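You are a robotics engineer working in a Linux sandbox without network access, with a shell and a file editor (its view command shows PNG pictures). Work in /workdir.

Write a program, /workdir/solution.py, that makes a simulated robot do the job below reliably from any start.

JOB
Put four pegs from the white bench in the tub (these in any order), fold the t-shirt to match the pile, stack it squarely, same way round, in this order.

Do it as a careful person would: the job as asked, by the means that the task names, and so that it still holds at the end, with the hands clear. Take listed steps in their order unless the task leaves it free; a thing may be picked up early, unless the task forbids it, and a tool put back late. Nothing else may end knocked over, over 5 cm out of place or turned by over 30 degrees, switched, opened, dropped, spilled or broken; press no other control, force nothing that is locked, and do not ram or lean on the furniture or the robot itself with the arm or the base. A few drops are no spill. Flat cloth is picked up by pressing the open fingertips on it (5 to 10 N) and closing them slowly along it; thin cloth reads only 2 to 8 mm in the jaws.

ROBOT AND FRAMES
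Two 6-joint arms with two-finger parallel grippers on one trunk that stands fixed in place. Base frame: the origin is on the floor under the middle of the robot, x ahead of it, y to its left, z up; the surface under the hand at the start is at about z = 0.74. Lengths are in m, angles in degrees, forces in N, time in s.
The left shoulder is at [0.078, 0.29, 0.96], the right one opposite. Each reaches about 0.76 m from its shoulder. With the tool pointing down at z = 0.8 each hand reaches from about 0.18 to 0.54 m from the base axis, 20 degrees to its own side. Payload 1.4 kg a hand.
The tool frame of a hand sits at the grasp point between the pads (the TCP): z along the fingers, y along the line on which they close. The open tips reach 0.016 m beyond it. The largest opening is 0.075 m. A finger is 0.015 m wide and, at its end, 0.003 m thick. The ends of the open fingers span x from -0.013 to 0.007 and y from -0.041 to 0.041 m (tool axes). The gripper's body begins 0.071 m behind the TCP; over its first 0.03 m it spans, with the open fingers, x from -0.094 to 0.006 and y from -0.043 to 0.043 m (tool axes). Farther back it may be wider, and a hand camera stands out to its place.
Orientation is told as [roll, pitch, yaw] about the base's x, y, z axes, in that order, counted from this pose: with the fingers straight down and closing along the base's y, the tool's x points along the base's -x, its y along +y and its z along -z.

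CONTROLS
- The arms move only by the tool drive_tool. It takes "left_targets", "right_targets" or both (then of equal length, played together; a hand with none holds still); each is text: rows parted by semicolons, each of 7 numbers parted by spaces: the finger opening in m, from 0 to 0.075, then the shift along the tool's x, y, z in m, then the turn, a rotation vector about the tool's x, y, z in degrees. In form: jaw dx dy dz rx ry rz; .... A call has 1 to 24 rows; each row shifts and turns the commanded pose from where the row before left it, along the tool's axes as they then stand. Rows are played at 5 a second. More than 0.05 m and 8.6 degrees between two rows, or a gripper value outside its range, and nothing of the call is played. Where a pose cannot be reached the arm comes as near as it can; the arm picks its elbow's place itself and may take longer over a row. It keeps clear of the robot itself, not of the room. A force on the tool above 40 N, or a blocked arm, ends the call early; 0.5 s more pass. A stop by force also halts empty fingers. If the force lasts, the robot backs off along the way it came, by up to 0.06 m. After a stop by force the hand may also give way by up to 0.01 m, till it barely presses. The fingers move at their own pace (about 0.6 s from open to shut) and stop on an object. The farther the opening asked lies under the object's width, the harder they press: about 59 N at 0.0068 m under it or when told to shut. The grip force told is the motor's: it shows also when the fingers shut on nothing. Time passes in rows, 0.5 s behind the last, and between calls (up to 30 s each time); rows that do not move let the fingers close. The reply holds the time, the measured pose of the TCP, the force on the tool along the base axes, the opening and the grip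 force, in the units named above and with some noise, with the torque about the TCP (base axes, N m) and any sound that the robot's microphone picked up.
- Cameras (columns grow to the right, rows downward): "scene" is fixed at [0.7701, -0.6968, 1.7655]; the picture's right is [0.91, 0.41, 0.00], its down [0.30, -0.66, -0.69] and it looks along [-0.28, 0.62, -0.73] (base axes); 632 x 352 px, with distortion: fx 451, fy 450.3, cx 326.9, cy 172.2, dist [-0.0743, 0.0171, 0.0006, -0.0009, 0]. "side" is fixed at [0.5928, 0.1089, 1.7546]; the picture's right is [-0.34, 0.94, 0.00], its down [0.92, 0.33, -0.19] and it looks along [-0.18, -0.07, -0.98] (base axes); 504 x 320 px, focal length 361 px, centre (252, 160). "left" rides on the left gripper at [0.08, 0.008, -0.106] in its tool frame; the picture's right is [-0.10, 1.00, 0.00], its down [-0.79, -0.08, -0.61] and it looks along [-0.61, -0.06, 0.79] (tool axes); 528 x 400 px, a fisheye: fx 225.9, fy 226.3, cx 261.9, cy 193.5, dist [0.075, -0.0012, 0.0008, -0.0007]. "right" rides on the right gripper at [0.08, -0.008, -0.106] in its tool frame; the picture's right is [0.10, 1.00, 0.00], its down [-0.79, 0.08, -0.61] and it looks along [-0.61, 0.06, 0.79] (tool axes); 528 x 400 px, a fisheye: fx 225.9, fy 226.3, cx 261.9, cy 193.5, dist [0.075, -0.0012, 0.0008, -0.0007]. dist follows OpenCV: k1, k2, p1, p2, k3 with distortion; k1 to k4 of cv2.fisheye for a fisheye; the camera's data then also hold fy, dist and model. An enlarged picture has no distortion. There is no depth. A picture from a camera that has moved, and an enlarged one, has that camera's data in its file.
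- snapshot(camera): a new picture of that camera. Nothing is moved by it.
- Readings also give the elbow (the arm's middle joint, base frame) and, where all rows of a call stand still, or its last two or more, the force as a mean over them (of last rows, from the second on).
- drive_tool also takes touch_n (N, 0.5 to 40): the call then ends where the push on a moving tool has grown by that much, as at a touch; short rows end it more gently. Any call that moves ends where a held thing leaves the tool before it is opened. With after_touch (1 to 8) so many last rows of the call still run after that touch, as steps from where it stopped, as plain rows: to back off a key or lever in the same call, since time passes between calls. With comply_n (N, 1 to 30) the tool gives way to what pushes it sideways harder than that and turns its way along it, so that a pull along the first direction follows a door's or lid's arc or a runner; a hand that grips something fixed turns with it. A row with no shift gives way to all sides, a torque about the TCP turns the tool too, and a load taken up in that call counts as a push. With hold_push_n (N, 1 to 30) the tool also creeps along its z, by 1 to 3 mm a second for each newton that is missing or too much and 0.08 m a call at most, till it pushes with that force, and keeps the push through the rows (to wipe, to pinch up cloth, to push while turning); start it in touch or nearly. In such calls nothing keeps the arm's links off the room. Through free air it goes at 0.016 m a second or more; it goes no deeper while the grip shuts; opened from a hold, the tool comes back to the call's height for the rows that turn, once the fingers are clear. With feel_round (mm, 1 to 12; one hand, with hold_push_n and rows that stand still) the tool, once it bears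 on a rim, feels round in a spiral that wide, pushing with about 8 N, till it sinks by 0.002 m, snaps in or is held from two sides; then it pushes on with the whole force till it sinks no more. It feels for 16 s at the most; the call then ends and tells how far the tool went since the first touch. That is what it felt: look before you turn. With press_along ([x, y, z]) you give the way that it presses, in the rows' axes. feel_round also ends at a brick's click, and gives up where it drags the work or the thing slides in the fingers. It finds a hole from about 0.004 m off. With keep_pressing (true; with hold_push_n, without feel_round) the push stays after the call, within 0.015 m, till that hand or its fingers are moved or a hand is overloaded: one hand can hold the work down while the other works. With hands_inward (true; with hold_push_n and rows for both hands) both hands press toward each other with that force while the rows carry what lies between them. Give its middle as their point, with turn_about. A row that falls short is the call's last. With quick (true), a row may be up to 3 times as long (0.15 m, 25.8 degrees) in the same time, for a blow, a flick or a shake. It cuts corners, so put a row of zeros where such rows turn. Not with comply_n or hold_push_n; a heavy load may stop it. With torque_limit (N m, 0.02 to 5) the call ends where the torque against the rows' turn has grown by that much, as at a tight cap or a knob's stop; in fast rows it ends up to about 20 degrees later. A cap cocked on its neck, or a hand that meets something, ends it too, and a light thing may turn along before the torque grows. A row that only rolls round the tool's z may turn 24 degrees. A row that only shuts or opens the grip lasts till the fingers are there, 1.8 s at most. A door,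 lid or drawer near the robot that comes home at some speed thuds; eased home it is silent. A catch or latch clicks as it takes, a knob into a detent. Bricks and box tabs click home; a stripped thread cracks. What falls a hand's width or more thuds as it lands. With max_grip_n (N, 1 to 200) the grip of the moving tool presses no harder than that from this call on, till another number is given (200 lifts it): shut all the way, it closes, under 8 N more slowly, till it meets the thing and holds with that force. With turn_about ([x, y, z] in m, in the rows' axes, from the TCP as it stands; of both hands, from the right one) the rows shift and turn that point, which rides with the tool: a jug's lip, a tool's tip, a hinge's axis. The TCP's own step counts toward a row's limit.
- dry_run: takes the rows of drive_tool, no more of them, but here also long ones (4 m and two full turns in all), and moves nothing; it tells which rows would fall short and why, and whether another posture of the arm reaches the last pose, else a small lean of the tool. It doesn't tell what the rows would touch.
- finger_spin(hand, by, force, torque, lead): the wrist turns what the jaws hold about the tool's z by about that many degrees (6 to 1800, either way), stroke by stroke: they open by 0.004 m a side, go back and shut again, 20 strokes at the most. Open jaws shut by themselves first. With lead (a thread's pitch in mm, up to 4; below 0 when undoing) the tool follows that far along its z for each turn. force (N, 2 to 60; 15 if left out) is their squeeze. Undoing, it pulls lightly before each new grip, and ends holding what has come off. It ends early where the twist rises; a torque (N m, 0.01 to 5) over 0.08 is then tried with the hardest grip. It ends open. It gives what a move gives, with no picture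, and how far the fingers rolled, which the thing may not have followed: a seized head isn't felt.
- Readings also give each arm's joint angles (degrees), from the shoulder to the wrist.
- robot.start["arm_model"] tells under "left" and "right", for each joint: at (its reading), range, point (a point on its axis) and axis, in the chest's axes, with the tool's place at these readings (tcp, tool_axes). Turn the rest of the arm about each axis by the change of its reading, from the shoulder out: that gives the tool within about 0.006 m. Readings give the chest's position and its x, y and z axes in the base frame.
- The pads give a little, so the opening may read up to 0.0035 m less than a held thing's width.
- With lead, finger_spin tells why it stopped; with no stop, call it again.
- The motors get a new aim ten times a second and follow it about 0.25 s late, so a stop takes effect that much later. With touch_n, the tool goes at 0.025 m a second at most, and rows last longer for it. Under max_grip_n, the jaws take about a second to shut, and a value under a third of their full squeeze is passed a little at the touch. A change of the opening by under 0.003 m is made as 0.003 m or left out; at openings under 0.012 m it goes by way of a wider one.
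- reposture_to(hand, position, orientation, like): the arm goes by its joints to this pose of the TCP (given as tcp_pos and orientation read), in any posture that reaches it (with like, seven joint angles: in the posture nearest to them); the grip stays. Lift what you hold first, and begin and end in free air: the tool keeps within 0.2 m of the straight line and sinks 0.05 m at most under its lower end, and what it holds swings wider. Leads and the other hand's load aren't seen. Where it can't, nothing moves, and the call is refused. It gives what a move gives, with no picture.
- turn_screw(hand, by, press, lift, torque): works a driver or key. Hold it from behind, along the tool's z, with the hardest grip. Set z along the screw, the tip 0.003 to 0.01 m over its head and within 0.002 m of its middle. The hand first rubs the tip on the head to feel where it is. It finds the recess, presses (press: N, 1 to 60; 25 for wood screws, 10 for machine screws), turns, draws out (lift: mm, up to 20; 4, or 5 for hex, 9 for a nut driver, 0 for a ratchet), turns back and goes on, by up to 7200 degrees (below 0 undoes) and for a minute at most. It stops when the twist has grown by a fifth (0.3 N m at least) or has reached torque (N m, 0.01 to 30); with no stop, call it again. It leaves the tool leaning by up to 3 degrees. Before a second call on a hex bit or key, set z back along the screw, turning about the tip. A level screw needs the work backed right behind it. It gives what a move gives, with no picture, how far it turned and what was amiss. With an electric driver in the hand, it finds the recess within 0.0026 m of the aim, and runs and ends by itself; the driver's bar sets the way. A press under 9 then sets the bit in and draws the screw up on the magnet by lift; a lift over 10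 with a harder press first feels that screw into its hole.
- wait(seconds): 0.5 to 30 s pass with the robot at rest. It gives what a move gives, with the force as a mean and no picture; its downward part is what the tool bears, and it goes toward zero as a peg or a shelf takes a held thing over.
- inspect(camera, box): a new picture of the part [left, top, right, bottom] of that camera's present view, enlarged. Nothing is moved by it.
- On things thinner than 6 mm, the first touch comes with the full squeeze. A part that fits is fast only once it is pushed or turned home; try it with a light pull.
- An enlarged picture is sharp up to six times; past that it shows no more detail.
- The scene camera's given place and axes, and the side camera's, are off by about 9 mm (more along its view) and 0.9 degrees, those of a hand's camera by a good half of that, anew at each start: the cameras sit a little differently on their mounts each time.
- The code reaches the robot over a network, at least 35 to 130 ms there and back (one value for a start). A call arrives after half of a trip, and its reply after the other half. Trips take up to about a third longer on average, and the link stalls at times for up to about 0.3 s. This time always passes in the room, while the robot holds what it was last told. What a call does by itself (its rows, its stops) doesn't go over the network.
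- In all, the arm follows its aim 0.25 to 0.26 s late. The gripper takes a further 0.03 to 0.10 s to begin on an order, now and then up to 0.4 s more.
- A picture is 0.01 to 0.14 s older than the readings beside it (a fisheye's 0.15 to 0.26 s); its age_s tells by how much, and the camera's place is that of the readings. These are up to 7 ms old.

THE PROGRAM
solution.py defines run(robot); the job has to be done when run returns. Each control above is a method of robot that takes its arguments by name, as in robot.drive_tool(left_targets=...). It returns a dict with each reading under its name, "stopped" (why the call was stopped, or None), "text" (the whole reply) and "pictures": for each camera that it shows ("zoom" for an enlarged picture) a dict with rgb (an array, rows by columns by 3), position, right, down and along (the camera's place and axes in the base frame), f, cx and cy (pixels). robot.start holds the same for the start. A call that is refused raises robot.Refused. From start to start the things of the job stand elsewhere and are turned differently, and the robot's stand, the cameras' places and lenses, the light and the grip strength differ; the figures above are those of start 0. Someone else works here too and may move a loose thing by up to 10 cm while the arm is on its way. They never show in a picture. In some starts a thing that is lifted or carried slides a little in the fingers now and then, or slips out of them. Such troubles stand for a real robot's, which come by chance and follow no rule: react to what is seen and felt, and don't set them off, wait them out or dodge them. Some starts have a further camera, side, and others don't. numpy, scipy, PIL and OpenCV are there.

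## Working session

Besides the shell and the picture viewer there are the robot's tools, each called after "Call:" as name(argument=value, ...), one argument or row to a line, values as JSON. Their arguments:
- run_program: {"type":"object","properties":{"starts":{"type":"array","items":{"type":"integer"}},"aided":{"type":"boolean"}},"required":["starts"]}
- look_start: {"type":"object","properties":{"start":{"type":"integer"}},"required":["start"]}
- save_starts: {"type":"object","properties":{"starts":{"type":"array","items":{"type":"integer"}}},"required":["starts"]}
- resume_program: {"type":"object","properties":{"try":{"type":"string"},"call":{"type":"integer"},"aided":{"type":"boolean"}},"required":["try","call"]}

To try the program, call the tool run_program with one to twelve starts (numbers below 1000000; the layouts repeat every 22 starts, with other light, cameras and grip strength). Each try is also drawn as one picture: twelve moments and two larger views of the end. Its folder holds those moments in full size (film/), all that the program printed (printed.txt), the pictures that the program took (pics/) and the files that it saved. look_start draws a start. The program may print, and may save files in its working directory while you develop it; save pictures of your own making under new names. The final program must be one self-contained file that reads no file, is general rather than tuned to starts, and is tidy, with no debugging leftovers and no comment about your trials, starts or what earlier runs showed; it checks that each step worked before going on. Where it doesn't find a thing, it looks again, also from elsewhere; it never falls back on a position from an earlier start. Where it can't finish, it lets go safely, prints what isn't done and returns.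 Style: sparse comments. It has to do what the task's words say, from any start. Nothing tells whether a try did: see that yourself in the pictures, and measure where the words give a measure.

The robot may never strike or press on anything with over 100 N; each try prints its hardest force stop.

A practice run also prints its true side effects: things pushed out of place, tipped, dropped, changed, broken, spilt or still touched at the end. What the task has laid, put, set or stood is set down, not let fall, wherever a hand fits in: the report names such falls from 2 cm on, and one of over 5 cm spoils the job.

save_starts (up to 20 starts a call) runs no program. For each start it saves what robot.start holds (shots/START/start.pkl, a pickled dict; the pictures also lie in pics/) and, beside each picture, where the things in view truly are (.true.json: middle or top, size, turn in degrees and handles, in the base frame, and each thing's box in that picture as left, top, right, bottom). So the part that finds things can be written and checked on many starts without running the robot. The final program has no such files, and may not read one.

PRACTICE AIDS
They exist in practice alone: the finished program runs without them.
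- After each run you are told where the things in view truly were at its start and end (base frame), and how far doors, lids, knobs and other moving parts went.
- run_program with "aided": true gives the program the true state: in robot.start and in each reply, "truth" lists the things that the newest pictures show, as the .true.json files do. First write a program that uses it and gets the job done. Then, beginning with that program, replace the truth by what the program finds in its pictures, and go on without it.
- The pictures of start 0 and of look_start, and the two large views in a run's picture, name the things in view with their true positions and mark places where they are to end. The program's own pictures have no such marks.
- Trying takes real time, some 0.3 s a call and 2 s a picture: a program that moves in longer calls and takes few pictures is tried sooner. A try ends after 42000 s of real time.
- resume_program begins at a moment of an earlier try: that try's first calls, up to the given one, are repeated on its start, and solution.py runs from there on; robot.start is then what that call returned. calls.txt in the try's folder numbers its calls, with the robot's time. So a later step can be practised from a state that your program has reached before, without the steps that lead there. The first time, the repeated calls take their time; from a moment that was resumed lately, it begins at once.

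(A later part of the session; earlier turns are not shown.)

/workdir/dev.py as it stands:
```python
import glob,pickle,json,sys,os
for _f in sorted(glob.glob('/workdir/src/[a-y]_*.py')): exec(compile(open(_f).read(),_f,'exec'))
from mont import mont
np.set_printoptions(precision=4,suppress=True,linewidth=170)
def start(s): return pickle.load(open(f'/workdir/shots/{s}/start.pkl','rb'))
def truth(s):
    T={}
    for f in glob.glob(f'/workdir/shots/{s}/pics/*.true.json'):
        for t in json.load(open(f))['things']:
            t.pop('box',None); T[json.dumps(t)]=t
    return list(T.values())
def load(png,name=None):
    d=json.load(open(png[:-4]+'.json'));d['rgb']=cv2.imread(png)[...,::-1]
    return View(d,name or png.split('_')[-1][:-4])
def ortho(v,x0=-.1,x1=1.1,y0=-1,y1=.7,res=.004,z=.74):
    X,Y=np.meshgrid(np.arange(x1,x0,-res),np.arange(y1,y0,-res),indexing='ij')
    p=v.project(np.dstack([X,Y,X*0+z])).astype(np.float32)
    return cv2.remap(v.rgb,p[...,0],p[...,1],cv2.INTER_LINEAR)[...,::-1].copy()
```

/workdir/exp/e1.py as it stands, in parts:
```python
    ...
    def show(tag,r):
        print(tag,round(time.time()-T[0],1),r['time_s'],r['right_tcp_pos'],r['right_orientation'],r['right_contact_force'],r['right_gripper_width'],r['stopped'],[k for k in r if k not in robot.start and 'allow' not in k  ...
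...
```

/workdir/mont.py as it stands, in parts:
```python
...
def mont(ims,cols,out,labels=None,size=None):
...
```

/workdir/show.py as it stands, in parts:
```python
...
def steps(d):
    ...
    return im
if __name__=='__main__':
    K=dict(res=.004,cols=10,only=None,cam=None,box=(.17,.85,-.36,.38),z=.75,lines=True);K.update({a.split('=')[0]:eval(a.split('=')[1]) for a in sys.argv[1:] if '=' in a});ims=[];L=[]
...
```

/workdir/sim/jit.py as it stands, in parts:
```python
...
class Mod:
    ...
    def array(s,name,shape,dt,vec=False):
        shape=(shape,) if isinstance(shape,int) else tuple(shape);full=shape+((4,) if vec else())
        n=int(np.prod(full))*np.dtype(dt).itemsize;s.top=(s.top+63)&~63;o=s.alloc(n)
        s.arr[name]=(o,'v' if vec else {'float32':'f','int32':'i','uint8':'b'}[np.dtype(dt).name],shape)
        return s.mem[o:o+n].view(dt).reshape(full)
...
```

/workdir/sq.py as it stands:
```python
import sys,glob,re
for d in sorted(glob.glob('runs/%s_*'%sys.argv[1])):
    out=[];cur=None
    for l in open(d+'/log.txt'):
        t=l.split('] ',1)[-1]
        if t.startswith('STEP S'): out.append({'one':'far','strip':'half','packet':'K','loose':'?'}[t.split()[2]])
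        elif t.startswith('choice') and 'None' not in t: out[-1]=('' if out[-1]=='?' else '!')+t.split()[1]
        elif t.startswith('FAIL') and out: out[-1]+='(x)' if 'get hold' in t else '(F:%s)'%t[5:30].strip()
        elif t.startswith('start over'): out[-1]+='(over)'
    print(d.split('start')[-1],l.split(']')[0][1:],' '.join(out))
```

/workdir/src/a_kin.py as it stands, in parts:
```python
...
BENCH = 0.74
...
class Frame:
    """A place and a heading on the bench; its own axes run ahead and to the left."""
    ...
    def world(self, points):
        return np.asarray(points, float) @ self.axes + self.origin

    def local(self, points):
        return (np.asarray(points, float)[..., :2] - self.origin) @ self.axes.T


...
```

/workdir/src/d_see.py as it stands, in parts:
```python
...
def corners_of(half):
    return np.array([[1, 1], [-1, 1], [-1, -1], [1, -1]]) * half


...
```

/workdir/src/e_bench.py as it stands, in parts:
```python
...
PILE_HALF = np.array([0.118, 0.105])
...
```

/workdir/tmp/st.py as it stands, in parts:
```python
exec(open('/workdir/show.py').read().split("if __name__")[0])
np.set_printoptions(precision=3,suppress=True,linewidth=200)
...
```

View /workdir/v/a.png

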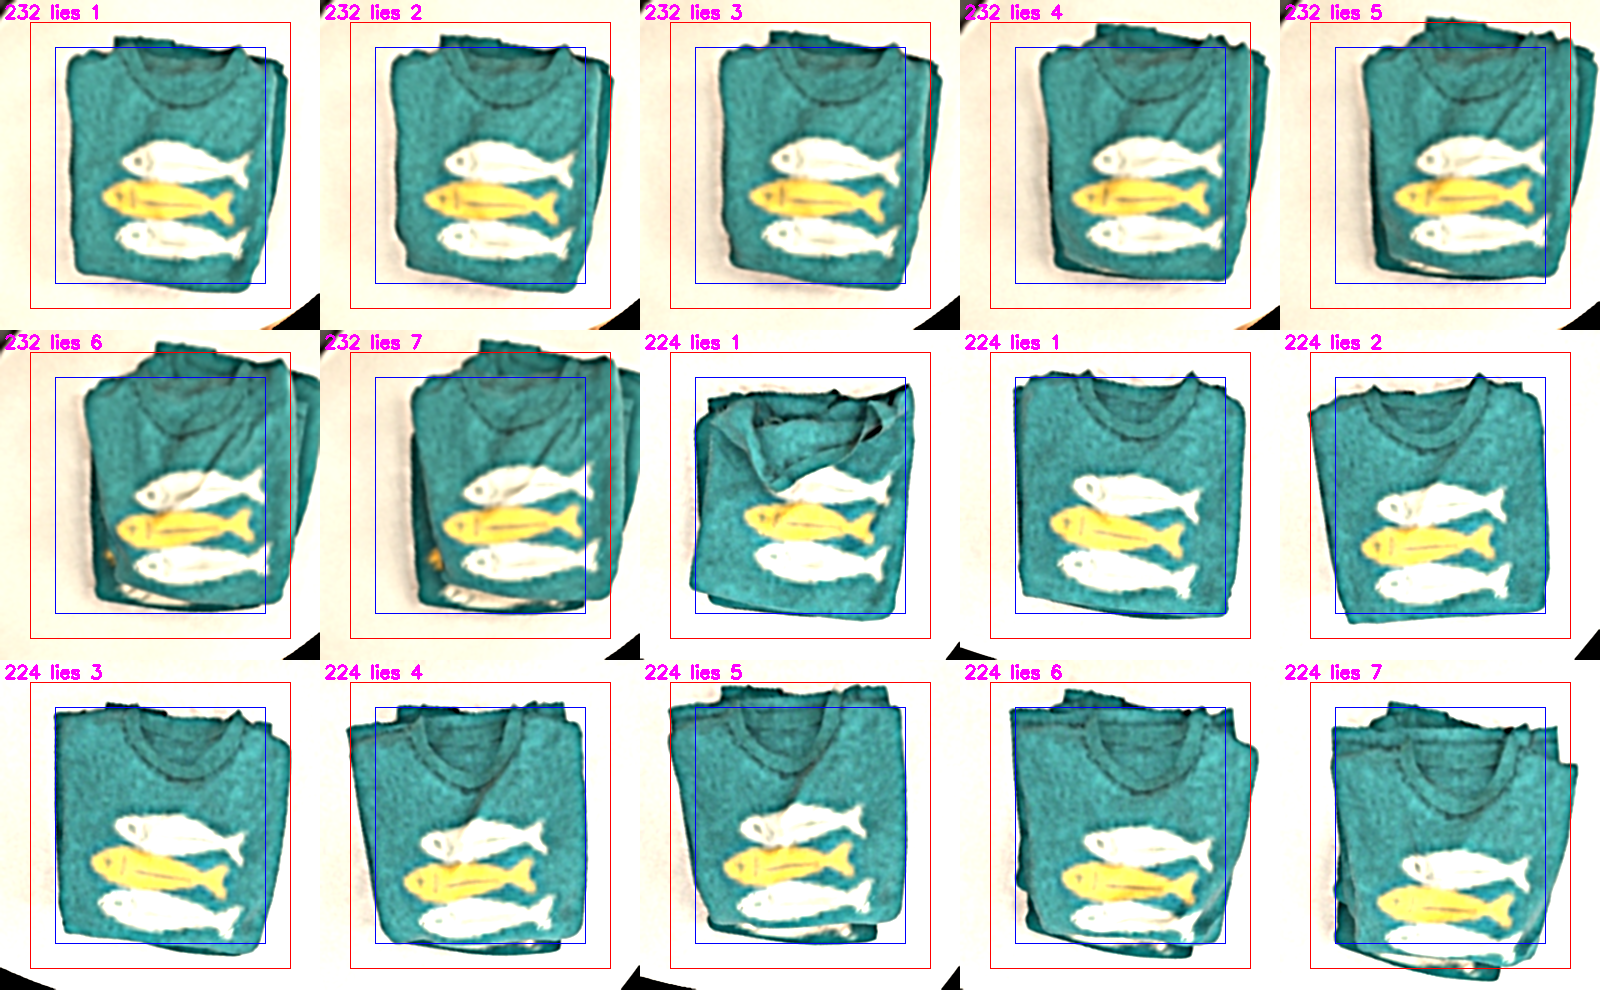

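```bash
cd /workdir; export OPENBLAS_NUM_THREADS=1; awk '/STEP Stack/{f=1} f' runs/027_start235/log.txt | grep -v "truth\|choice\|stretch" | head -30 | cut -c1-300; python3 pv.py runs/027_start{221,225,227,229,233,234,235,237,239,241} n=4 cols=7 res=.0014 pre=1
```

```text
[199 302s 5442] STEP Stack.work packet
[201 306s 5448] pile [ 0.586 -0.489] -14.3897 [ 0.584 -0.508] -15.3897 [0.115 0.103]
[203 310s 5453] packet [0.412 0.061] 96.0 [0.119 0.102] 0.0038 0.9812 [[array([-0.067,  0.009]), 1.6484]]
[203 310s 5453] flaws [0.119 0.102] [0.06  0.245 0.209 0.235 0.301] 0.088
[203 310s 5453] tow 1.2031 [-0.084 -0.069] [[-0.2221, 0.45], [-0.0943, -0.078]] -115.3824 -116.3665
[204 315s 5575] pinched [[0.497, -0.0177, 0.7461]] [0.0063] [7.6]
[211 325s 6055] seen [['tub', array([0.482, 0.382]), -180], ['pile', array([ 0.584, -0.508]), -15]] 0.8369
[211 325s 6055] STEP Stack.work packet
[213 330s 6060] lies 2 [-0.067 -0.033] -44.4836 -41.4721 off 0.1744 [-0.213 -0.155] [0.125 0.106] pile moved [ 0.008 -0.021] -16.9066 rough 0.0964
[213 330s 6060] easiest [0.6518, 0.6325, 0.6441]
[214 334s 6176] pinched [[0.5605, -0.4348, 0.7848]] [0.0046] [6.2]
[214 334s 6176] start over
[220 352s 6603] seen [['tub', array([0.481, 0.38 ]), -180], ['pile', array([ 0.515, -0.478]), -75]] 0.7402
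[220 352s 6603] STEP Shirt.work loose
[221 358s 6662] pinched [[0.4314, 0.0933, 0.7537], [0.4823, -0.1493, 0.7432]] [0.005, 0.0024] [10.8, 7.4]
[232 372s 7006] seen [['tub', array([0.484, 0.382]), 0], ['pile', array([ 0.517, -0.48 ]), -76]] 0.7129
[232 372s 7006] STEP Shirt.work loose
[233 378s 7070] pinched [[0.5129, 0.0883, 0.7544], [0.3238, -0.1454, 0.7413]] [0.004, 0.0025] [10.0, 7.7]
[243 390s 7276] seen [['tub', array([0.482, 0.38 ]), -180], ['pile', array([ 0.517, -0.48 ]), -75]] 0.7353
[243 390s 7276] STEP Shirt.work loose
[244 396s 7324] pinched [[0.5293, -0.1615, 0.7581], [0.303, -0.1668, 0.7408]] [0.0043, 0.0034] [7.8, 6.9]
[253 413s 7565] seen [['tub', array([0.482, 0.382]), 0], ['pile', array([ 0.517, -0.48 ]), -75]] 0.733
[253 413s 7565] STEP Shirt.work loose
[255 420s 7609] pinched [[0.5802, 0.162, 0.7524], [0.3456, 0.1982, 0.7495]] [0.003, 0.0025] [7.6, 8.6]
[266 439s 7844] seen [['tub', array([0.482, 0.38 ]), 0], ['pile', array([ 0.519, -0.483]), -76]] 0.7096
[266 439s 7844] STEP Pegs.return_tub loose
[266 439s 7845] tub plan 9.6708 [0.747 0.068] 153.3008 [ 0.773  0.001 -0.634]
[268 443s 7848] tub moved? 0.0
[269 448s 7855] tub gripped [0.461 0.327 0.77 ] 0.0025 [-0.9  0.5  0. ]
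[276 457s 7921] seen [['tub', array([0.741, 0.077]), 153], ['pile', array([ 0.516, -0.478]), -75]] 0.7178
```

View /workdir/v/a.png

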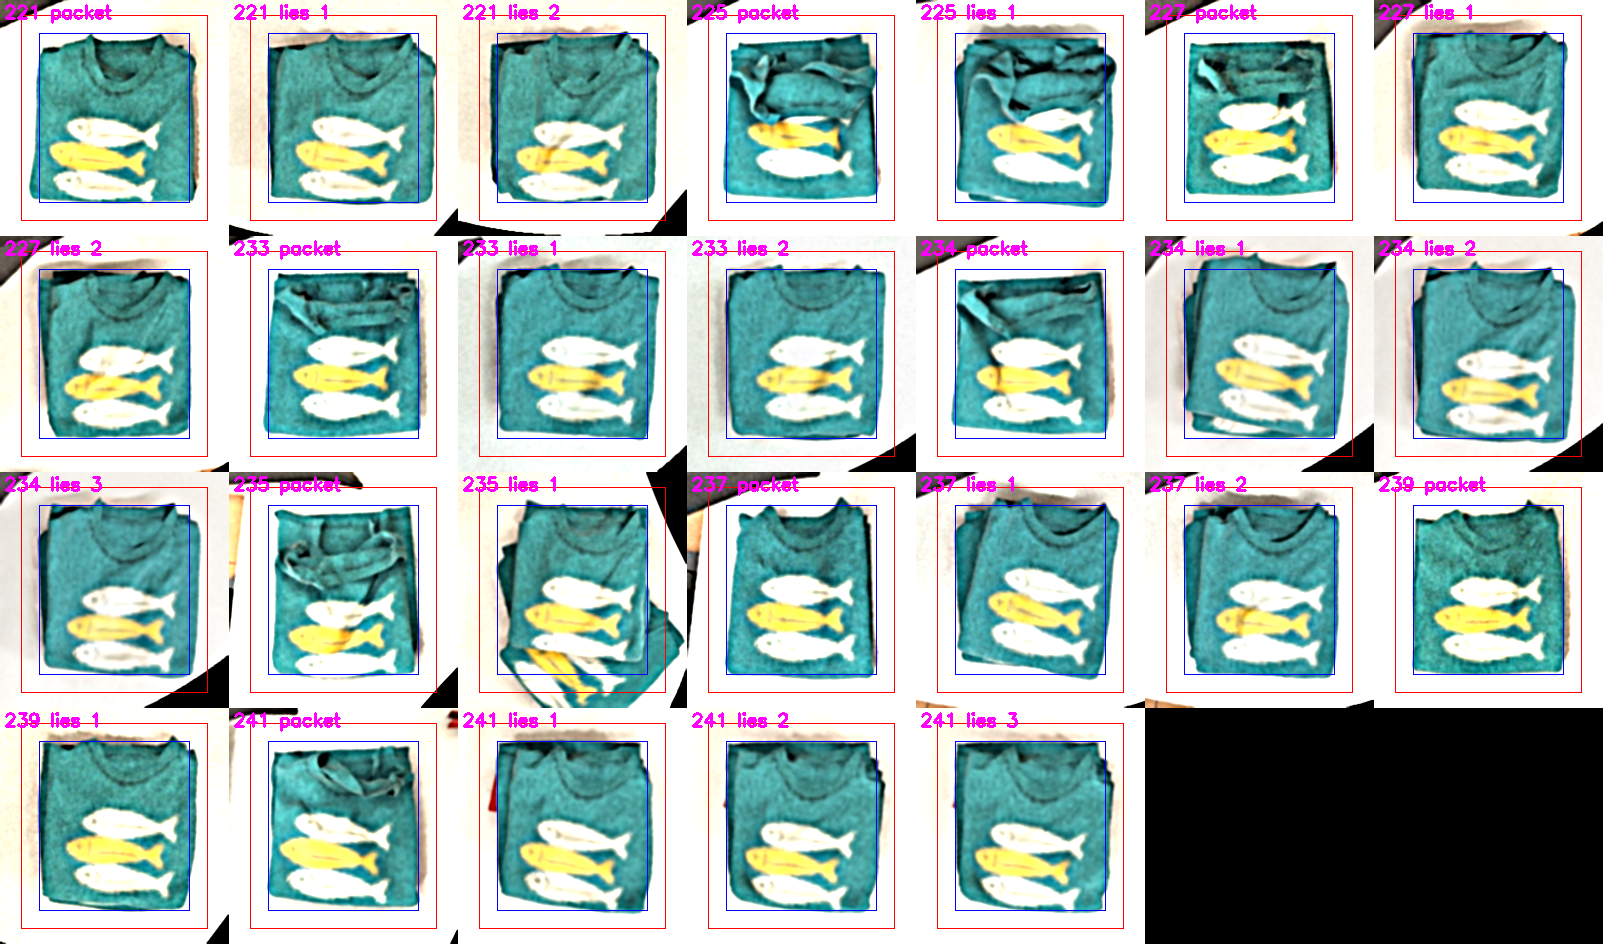

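```bash
cd /workdir; export OPENBLAS_NUM_THREADS=1; cat show.py | head -40; cat > tmp/tp.py <<'E'
exec(open('/workdir/show.py').read().split("if __name__")[0])
import glob
ims=[];L=[]
for d in sorted(glob.glob('runs/027_*')):
    S=steps(d)
    for s in S:
        if s['label']=='tow' and len(s['lines'][-1])>8:
            P=Frame(*s['pile']);R=.002
            im=np.full((400,450,3),255,np.uint8)
            px=lambda p:np.int32(([.4,.7]-P.local(np.array(p)[...,:2]))[...,::-1]/R)
            cv2.polylines(im,[px(P.world(corners_of(PILE_HALF)))],True,(255,0,0))
            cv2.polylines(im,[px(s['lines'][-2])],True,(0,150,0))
            T=s['lines'][-1]
            cv2.polylines(im,[px(T)],False,(0,0,255))
            for p in T: cv2.circle(im,tuple(px(p).tolist()),2,(0,0,255),-1);cv2.putText(im,'%d'%((p[2]-BENCH)*1000),tuple(px(p).tolist()),0,.3,(0,0,0))
            ims.append(im);L.append(d[-3:])
mont(ims,4,'/workdir/v/a.png',L)
E
python3 - < tmp/tp.py
```

```text
# usage: show.py dir... [res=] [cols=] [only=labels] [cam=]
exec(open('/workdir/dev.py').read())
def log(*a): pass
def steps(d):
    out=[]
    import io
    with io.BytesIO(b''.join(open(p,'rb').read() for p in sorted(glob.glob(d+'/steps*.pkl')))) as f:
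        while True:
            try: s=pickle.load(f)
            except Exception: return out
            S=[]
            for v in s['sights']:
                o=Sight.__new__(Sight);o.__dict__.update(v);h,w=o.rgb.shape[:2];o.masks={'clear':np.unpackbits(v['clear'])[:h*w].reshape(h,w).astype(np.float32)}
                patch=o.project(at(Grid((0.3,-0.65),(0.8,0.4),0.02).xy,BENCH));patch=o.rgb[tuple(patch[o.inside(patch)].astype(int).T[::-1])];patch=patch if len(patch)>20 else o.rgb[::8,::8].reshape(-1,3)
                o.white=np.median(patch[patch.min(1)>=np.percentile(patch.min(1),80)],0);o.colour=np.moveaxis(o.rgb/np.float32(np.maximum(o.white,1)),-1,0);S.append(o)
            s['sights']=S;out.append(s)
def top(s,box=(.17,.85,-.36,.38),res=.004,z=.75,cam=None,lines=True):
    X,Y=np.meshgrid(np.arange(box[1],box[0],-res),np.arange(box[3],box[2],-res),indexing='ij');im=np.zeros(X.shape+(3,),np.uint8)
    for v in s['sights'][::-1]:
        if cam and v.name!=cam: continue
        p=v.project(np.dstack([X,Y,X*0+z])).astype(np.float32);m=cv2.remap(v.masks['clear'],p,None,1)>(.5 if not cam else -1)
        im[m]=np.clip(cv2.remap(v.rgb,p,None,cv2.INTER_CUBIC)[m]/v.white*235,0,255)[:,::-1]
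    px=lambda p:np.int32((np.array([box[1],box[3]])-np.array(p)[:,:2])[:,::-1]/res)
    if lines:
        for l in s['lines']: cv2.polylines(im,[px(l)],len(l)==4 or len(l)>30,(0,255,255) if len(l)==2 else(0,0,255))
        if s.get('pile'): cv2.polylines(im,[px(Frame(*s['pile']).world(corners_of(PILE_HALF)))],True,(255,0,0))
    return im
if __name__=='__main__':
    K=dict(res=.004,cols=10,only=None,cam=None,box=(.17,.85,-.36,.38),z=.75,lines=True);K.update({a.split('=')[0]:eval(a.split('=')[1]) for a in sys.argv[1:] if '=' in a});ims=[];L=[]
    for d in [a for a in sys.argv[1:] if '=' not in a]:
        for s in steps(d):
            if 'pile' not in s or K['only'] and s['label'] not in K['only']: continue
            b=K['box']
            if s['label']=='push' or s['label']=='end' and s['outline'] is None: b=(b[0],b[1],s['pile'][0][1]-(b[3]-b[2])/2,s['pile'][0][1]+(b[3]-b[2])/2)
            ims.append(top(s,b,K['res'],K['z'],K['cam'],K['lines']));L.append(d.rstrip('/').split('/')[-1].split('start')[-1]+' '+s['label'])
    mont(ims,K['cols'],'/workdir/v/a.png',L)
```

View /workdir/v/a.png

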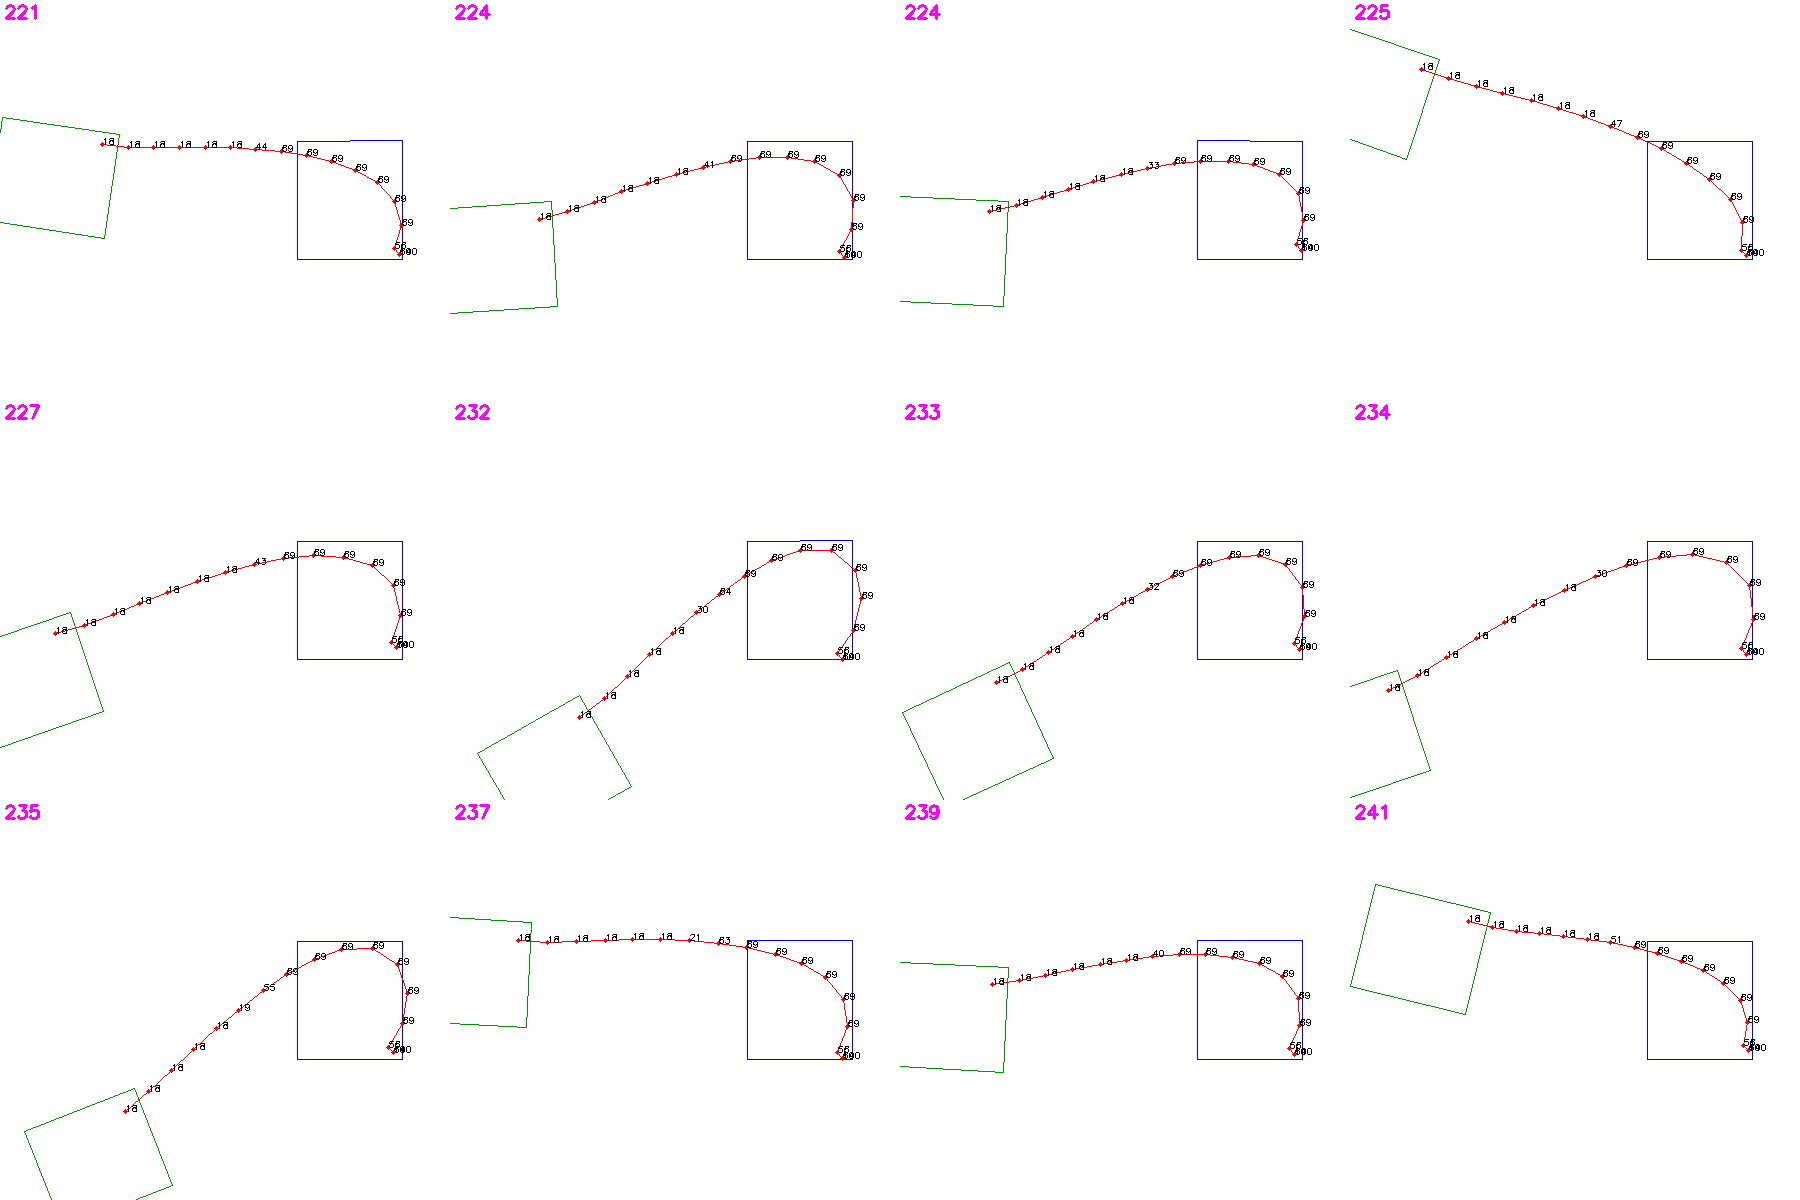

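```bash
cd /workdir; grep -h "  >\|cut" runs/027_start*/log.txt | cut -c1-420 | head -40; grep -c "  >" runs/027_start*/log.txt; grep -B3 -A6 "^\[176 " runs/027_start224/log.txt | cut -c1-300
```

```text
[42 50s 88]   > stopped in row 6 (left hand): the held thing left the tool; the commanded pose is now the measured one
[42 50s 88] cut [['left', array([  26.01 ,   43.924,   82.55 ,   54.557,   91.52 , -100.858]), array([ 0.234, -0.377,  0.711, -0.907, -0.915,  1.246]), 21, [[27.7, 57.9, 61.0, 61.6, 91.4, -108.3], [27.7, 57.1, 60.0, 63.2, 91.4, -108.3], [27.7, 56.5, 59.0, 64.9, 91.4, -108.3], [27.0, 50.8, 69.6, 60.1, 91.4, -105.3], [26.2, 45.9, 78.5, 56.0, 91.4, -102.5], [25.3, 41.4, 86.4, 52.6, 91.4, -99.7], [24.2, 37.3, 93.5, 49.6,
[176 281s 3274]   > left hand out of reach, approached as far as the arm can: row 2 (row 2: the arm would meet the robot's body; short by 0.022 m and 1.0 degrees)
[176 281s 3274] cut [['left', array([ 71.476,  58.231,  56.294,  27.296, 113.76 ,  31.896]), array([-0.426,  0.015, -0.854,  2.159,  0.565, -0.463]), 13, [[71.4, 58.3, 51.8, 32.6, 113.3, 31.8], [71.9, 59.9, 59.2, 22.7, 114.9, 31.6], [72.3, 63.3, 63.3, 14.1, 116.5, 31.4], [72.3, 65.0, 63.3, 12.7, 116.4, 31.5], [72.3, 66.8, 63.0, 11.4, 116.4, 31.6], [72.3, 66.8, 63.0, 11.4, 116.4, 31.6], [72.3, 66.8, 63.0, 11.4, 116.4,
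[199 303s 4352]   > left hand out of reach, approached as far as the arm can: row 2 (row 2: the arm would meet the robot's body; short by 0.043 m and 2.0 degrees)
[199 303s 4352] cut [['right', array([  6.393,  42.36 ,  92.192,  36.424,  84.379, -19.856]), array([ 1.847,  0.162, -0.43 , -1.33 ,  1.081, -2.428]), 13, [[6.3, 36.9, 91.2, 41.4, 84.3, -20.0], [6.3, 42.7, 91.7, 36.9, 84.4, -20.1], [6.3, 44.4, 92.3, 34.6, 84.4, -20.1], [6.3, 46.1, 92.8, 32.4, 84.4, -20.1], [6.3, 46.1, 92.8, 32.4, 84.4, -20.1], [6.3, 46.1, 92.8, 32.4, 84.4, -20.1], [6.3, 46.1, 92.8, 32.4, 84.4, -20.1]
[280 444s 7377]   > left hand out of reach, approached as far as the arm can: row 16 (row 16: the arm would meet the robot's body; short by 0.005 m and 1.0 degrees)
[280 444s 7377] cut [['right', array([ 16.107,   6.063, 153.346,  -2.654,  82.524, -23.055]), array([-0.697,  0.285, -0.145, -0.973, -0.854, -0.969]), 16, [[8.6, 11.4, 57.7, 47.8, 90.6, -8.8], [7.7, 18.6, 62.4, 27.0, 88.8, -13.7], [6.8, 31.0, 58.2, 10.2, 86.2, -18.3], [5.9, 50.9, 37.9, 1.8, 82.9, -22.3], [5.9, 50.9, 37.9, 1.8, 82.9, -22.3], [5.9, 50.9, 37.9, 1.8, 82.9, -22.3], [5.9, 50.9, 37.9, 1.8, 82.9, -22.3], [6.
runs/027_start221/log.txt:1
runs/027_start224/log.txt:1
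runs/027_start225/log.txt:1
runs/027_start227/log.txt:0
runs/027_start229/log.txt:1
runs/027_start232/log.txt:0
runs/027_start233/log.txt:0
runs/027_start234/log.txt:0
runs/027_start235/log.txt:0
runs/027_start237/log.txt:0
runs/027_start239/log.txt:0
runs/027_start241/log.txt:0
[174 275s 3268] STEP Shirt.work strip
[174 275s 3268] strip [ 0.4   -0.051] 88.0 [0.225 0.098] 0.0137 0.9719
[174 275s 3268] easiest [2.8364]
[176 281s 3274]   > left hand out of reach, approached as far as the arm can: row 2 (row 2: the arm would meet the robot's body; short by 0.022 m and 1.0 degrees)
[176 281s 3274] cut [['left', array([ 71.476,  58.231,  56.294,  27.296, 113.76 ,  31.896]), array([-0.426,  0.015, -0.854,  2.159,  0.565, -0.463]), 13, [[71.4, 58.3, 51.8, 32.6, 113.3, 31.8], [71.9, 59.9, 59.2, 22.7, 114.9, 31.6], [72.3, 63.3, 63.3, 14.1, 116.5, 31.4], [72.3, 65.0, 63.3, 12.7, 116
[176 281s 3274] pinched [[0.3102, -0.262, 0.8334], [0.4748, -0.2731, 0.8102]] [0.05, 0.05] [1.5, 1.6]
[176 281s 3274] FAIL the fingers did not get hold of the cloth
[177 283s 3276] swing -0.0019
[184 290s 3286] seen [['tub', array([0.486, 0.38 ]), 0], ['pile', array([ 0.526, -0.528]), 0]] 0.8662
[184 290s 3286] STEP Shirt.work strip
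[184 290s 3286] strip [ 0.4   -0.051] 89.0 [0.226 0.099] 0.0137 0.9682
[184 290s 3286] easiest [3.9701, 24.6346]
[185 297s 3470] pinched [[0.328, -0.2502, 0.7595], [0.47, -0.2532, 0.74]] [0.0042, 0.0038] [9.5, 6.9]
```

```bash
cd /workdir; cat src/a_kin.py; python3 sq.py 027
```

```text
import contextlib
import itertools
from collections import Counter, namedtuple

import cv2
import numpy as np
from scipy import ndimage, optimize
from scipy.spatial import cKDTree
from scipy.spatial.transform import Rotation

HANDS = ("left", "right")
SIGN = {"left": 1.0, "right": -1.0}
OTHER = {"left": "right", "right": "left"}
UP = np.array([0.0, 0.0, 1.0])
DOWNWARD = np.diag([-1.0, 1.0, -1.0])
BENCH = 0.74
OPEN = 0.075
TIP = 0.016
JOINTS = [0, 1, 3, 4, 5, 6]
STRAIGHT = 12.0
STIFFNESS = np.array([75.0, 75, 75, 14, 14, 14])
HAND_BALLS = np.array([[-0.044, 0, -0.168, 0.036], [-0.048, 0, -0.11, 0.043],
                       [0.038, 0, -0.11, 0.012], [0.092, 0, -0.118, 0.02]])
FINGER_BALLS = np.array([[-0.078, 0.013, -0.063, 0.021], [-0.014, 0.013, -0.064, 0.021],
                         [-0.009, 0.005, -0.026, 0.014], [-0.003, 0.001, 0.005, 0.011]])


class Failure(Exception):
    """A step could not be done."""


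# ---------------------------------------------------------------- geometry

def unit(v):
    v = np.asarray(v, float)
    return v / (np.linalg.norm(v, axis=-1, keepdims=True) + 1e-12)


def norm(v):
    return np.linalg.norm(v, axis=-1)


def wrap(angle, period=360.0):
    return (angle + period / 2) % period - period / 2


def heading(v):
    v = np.asarray(v, float)
    return np.degrees(np.arctan2(v[..., 1], v[..., 0]))


def way(angle):
    return np.stack([np.cos(np.radians(angle)), np.sin(np.radians(angle))], -1)


def at(xy, z):
    xy = np.asarray(xy, float)
    return np.stack(np.broadcast_arrays(xy[..., 0], xy[..., 1], z), -1)


def turn(vector):
    vector = np.array(vector, float)
    return Rotation.from_rotvec(vector.reshape(-1, 3), degrees=True).as_matrix().reshape(vector.shape + (3,))


def turn_of(matrix):
    return Rotation.from_matrix(matrix).as_rotvec(degrees=True)


def apply(matrix, vector):
    return (matrix @ vector[..., None])[..., 0]


def facing(yaw, lean=0.0, toward=None):
    """Tool axes: fingers down, turned by yaw, then with the tips leant toward a heading."""
    yaw, lean, toward = np.broadcast_arrays(yaw, lean, yaw if toward is None else toward)
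    return turn(at(way(toward - 90), 0) * lean[..., None]) @ turn(UP * yaw[..., None]) @ DOWNWARD


class Frame:
    """A place and a heading on the bench; its own axes run ahead and to the left."""

    def __init__(self, origin, yaw):
        self.origin, self.yaw = np.array(origin[:2], float), float(wrap(yaw))
        self.axes = way([self.yaw, self.yaw + 90])

    def world(self, points):
        return np.asarray(points, float) @ self.axes + self.origin

    def local(self, points):
        return (np.asarray(points, float)[..., :2] - self.origin) @ self.axes.T


class Arm:
    """Kinematics of one arm, from the robot's arm model; all of it works on stacks of poses."""

    def __init__(self, hand, model, chest):
        self.hand = hand
        self.q0 = np.array(model["at"], float)[JOINTS]
        self.range = np.array(model["range"], float)[JOINTS]
        self.point = np.array(model["point"], float)[JOINTS] + chest
        self.axis = unit(np.array(model["axis"], float)[JOINTS])
        self.tcp0 = np.array(model["tcp"], float) + chest
        self.axes0 = Rotation.from_matrix(np.array(model["tool_axes"], float).T).as_matrix()
        p, a = self.point, self.axis
        along = np.linalg.lstsq(np.c_[a[4], -a[5]], p[5] - p[4], rcond=None)[0][0]
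        wrist = p[4] = p[4] + along * a[4]
        self.base = p[0][:2]
        self.offset = self.axes0.T @ (self.tcp0 - wrist)
        self.shoulder = np.array([norm(p[1][:2] - self.base), p[1][2]])
        self.links = [norm(p[2] - p[1]), norm(p[3] - p[2]), norm(wrist - p[3])]
        across = np.cross(UP, at(unit(wrist[:2] - self.base), 0))
        self.sense = np.sign([a[0][2], 1, 1, 1, a[4] @ np.cross(wrist - p[3], across), a[5] @ self.axes0[:, 2]])
        upper, fore, _ = self.links
        self.longest = np.sqrt(upper ** 2 + fore ** 2 + 2 * upper * fore * np.cos(np.radians(STRAIGHT)))
        self.zero = self.bias = np.zeros(6)
        self.zero = self.q0 - self.solve(self.tcp0, self.axes0)[0]
        knee = p[2] + 0.035 * unit(p[3] - p[2]) + 0.04 * np.cross(unit(p[3] - p[2]), across)
        self.flesh = {1: np.c_[np.linspace(p[1], p[2], 5)[1:], [0.048, 0.048, 0.048, 0.058]],
                      2: np.c_[np.linspace(knee, p[3], 6), [0.084, 0.055, 0.044, 0.042, 0.046, 0.051]],
                      3: np.c_[[wrist + 0.068 * a[4] * self.sense[4]], [0.044]]}

    def chain(self, q):
        """The rotation and shift that each joint's link has made since the start."""
        rot, shift = np.eye(3), np.zeros(3)
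        steps = turn(self.axis * (np.asarray(q) + self.bias - self.q0)[..., None])
        for point, step in zip(self.point, np.moveaxis(steps, -3, 0)):
            rot, shift = rot @ step, apply(rot, point - step @ point) + shift
            yield rot, shift

    def forward(self, q):
        rot, shift = list(self.chain(q))[-1]
        return rot @ self.tcp0 + shift, rot @ self.axes0

    def balls(self, q, jaw=OPEN):
        """Balls (x, y, z, radius) that cover the arm; the last four are the fingers' ends."""
        links = list(self.chain(q))
        finger = FINGER_BALLS + [0, jaw / 2, 0, 0]
        hand = np.vstack([HAND_BALLS, np.stack([finger, finger * [1, -1, 1, 1]], 1).reshape(-1, 4)])
        parts = {**self.flesh, 5: np.c_[self.tcp0 + hand[:, :3] @ self.axes0.T, hand[:, 3]]}
        centres = np.concatenate([part[:, :3] @ np.swapaxes(links[i][0], -1, -2) + links[i][1][..., None, :]
                                  for i, part in parts.items()], -2)
        radii = np.concatenate([part[:, 3:] for part in parts.values()])
        return np.concatenate([centres, radii + 0 * centres[..., :1]], -1)

    def solve(self, pos, axes):
        """Joint readings for a pose, and the room (degrees) that each joint has left."""
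        wrist = pos - axes @ self.offset
        flat = wrist[..., :2] - self.base
        radius = norm(flat) + 1e-9
        c, s = flat[..., 0] / radius, flat[..., 1] / radius
        x, z = ((c * v[..., 0] + s * v[..., 1], c * v[..., 1] - s * v[..., 0], v[..., 2])
                for v in (axes[..., 0], axes[..., 2]))
        pitch, side = np.arctan2(z[0], -z[2]), np.arcsin(np.clip(z[1], -1, 1))
        cp, sp = np.sin(pitch), np.cos(pitch)
        roll = np.arctan2(x[0] * z[1] * cp + x[1] * (z[2] * sp - z[0] * cp) - x[2] * z[1] * sp,
                          x[0] * sp + x[2] * cp)
        upper, fore, last = self.links
        r, h = radius - last * cp - self.shoulder[0], wrist[..., 2] + last * sp - self.shoulder[1]
        cos_bend = (r * r + h * h - upper ** 2 - fore ** 2) / (2 * upper * fore)
        bend = np.arccos(np.clip(cos_bend, -1, np.cos(np.radians(STRAIGHT - 2))))
        first = -np.arctan2(h, r) - np.arctan2(fore * np.sin(bend), upper + fore * np.cos(bend))
        raw = np.degrees(np.stack([np.arctan2(s, c), first, bend, np.pi / 2 - pitch - first - bend, side, roll], -1))
        middle = self.range.mean(1)
        q = middle + wrap(self.zero + self.sense * raw - self.bias - middle)
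        room = np.minimum(q - self.range[:, 0], self.range[:, 1] - q)
        room[..., 2] = np.minimum(2 + 500 * (self.longest - np.hypot(r, h)), self.range[2, 1] - q[..., 2])
        return q, room

    def outreach(self, q):
        """How far the wrist is ahead of the axis of the first joint."""
        pitches = np.cumsum(np.radians(q + self.bias - self.zero)[..., 1:4], -1)
        return self.shoulder[0] + np.cos(pitches) @ self.links

    def pressing(self, q):
        """By how much the joints' aims must lead them for the fingertips to press down with one newton."""
        pos, axes = self.forward(q)
        levers = [np.cross(rot @ axis, pos + TIP * axes[:, 2] - rot @ point - shift)[2]
                  for axis, point, (rot, shift) in zip(self.axis, self.point, self.chain(q))]
        return np.degrees(-np.array(levers) / STIFFNESS)

    def bearing(self, xy):
        return heading(np.asarray(xy)[..., :2] - self.base)
221 278 447s 6860 any any any sleeves hem side crease !crease !crease !crease far half K K K
224 385 647s 8534 any hem side crease far half(x) half K K(over) any sleeves(x) sleeves any any side crease far half K K K(x) K(x) K(x) K K(x) K
225 311 511s 7886 any sleeves sleeves hem side crease far half(x) half(x) half K K(over) any(x) any sleeves sleeves hem side
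227 299 470s 7296 any any any any any hem side crease !crease !crease far half K K K
229 326 510s 7916 any any any hem side crease(x) crease !crease !crease !crease !crease !crease !crease !any any any sleeves(F:a movement was stopped (o) hem side(F:the tub has moved)
232 313 522s 7999 any any hem side crease far half K K(x) K(x) K(x) K(x) K(x) K(x) K(over) any any any any
233 242 376s 5865 any hem side crease !crease !crease far half K K K
234 274 438s 6818 any sleeves any any sleeves hem side crease !crease far half K K K K
235 276 457s 7921 any sleeves sleeves hem side crease !crease far half K K(over) any any any any
237 217 345s 5617 any sleeves sleeves hem side crease far half K K K
239 233 349s 5321 any(x) any hem side crease !crease !crease far half K K(F:the tub has moved)
241 365 516s 8731 any any any any any any any any sleeves hem side crease !sleeves sleeves hem side crease !crease(x) !crease far half K K K K
```

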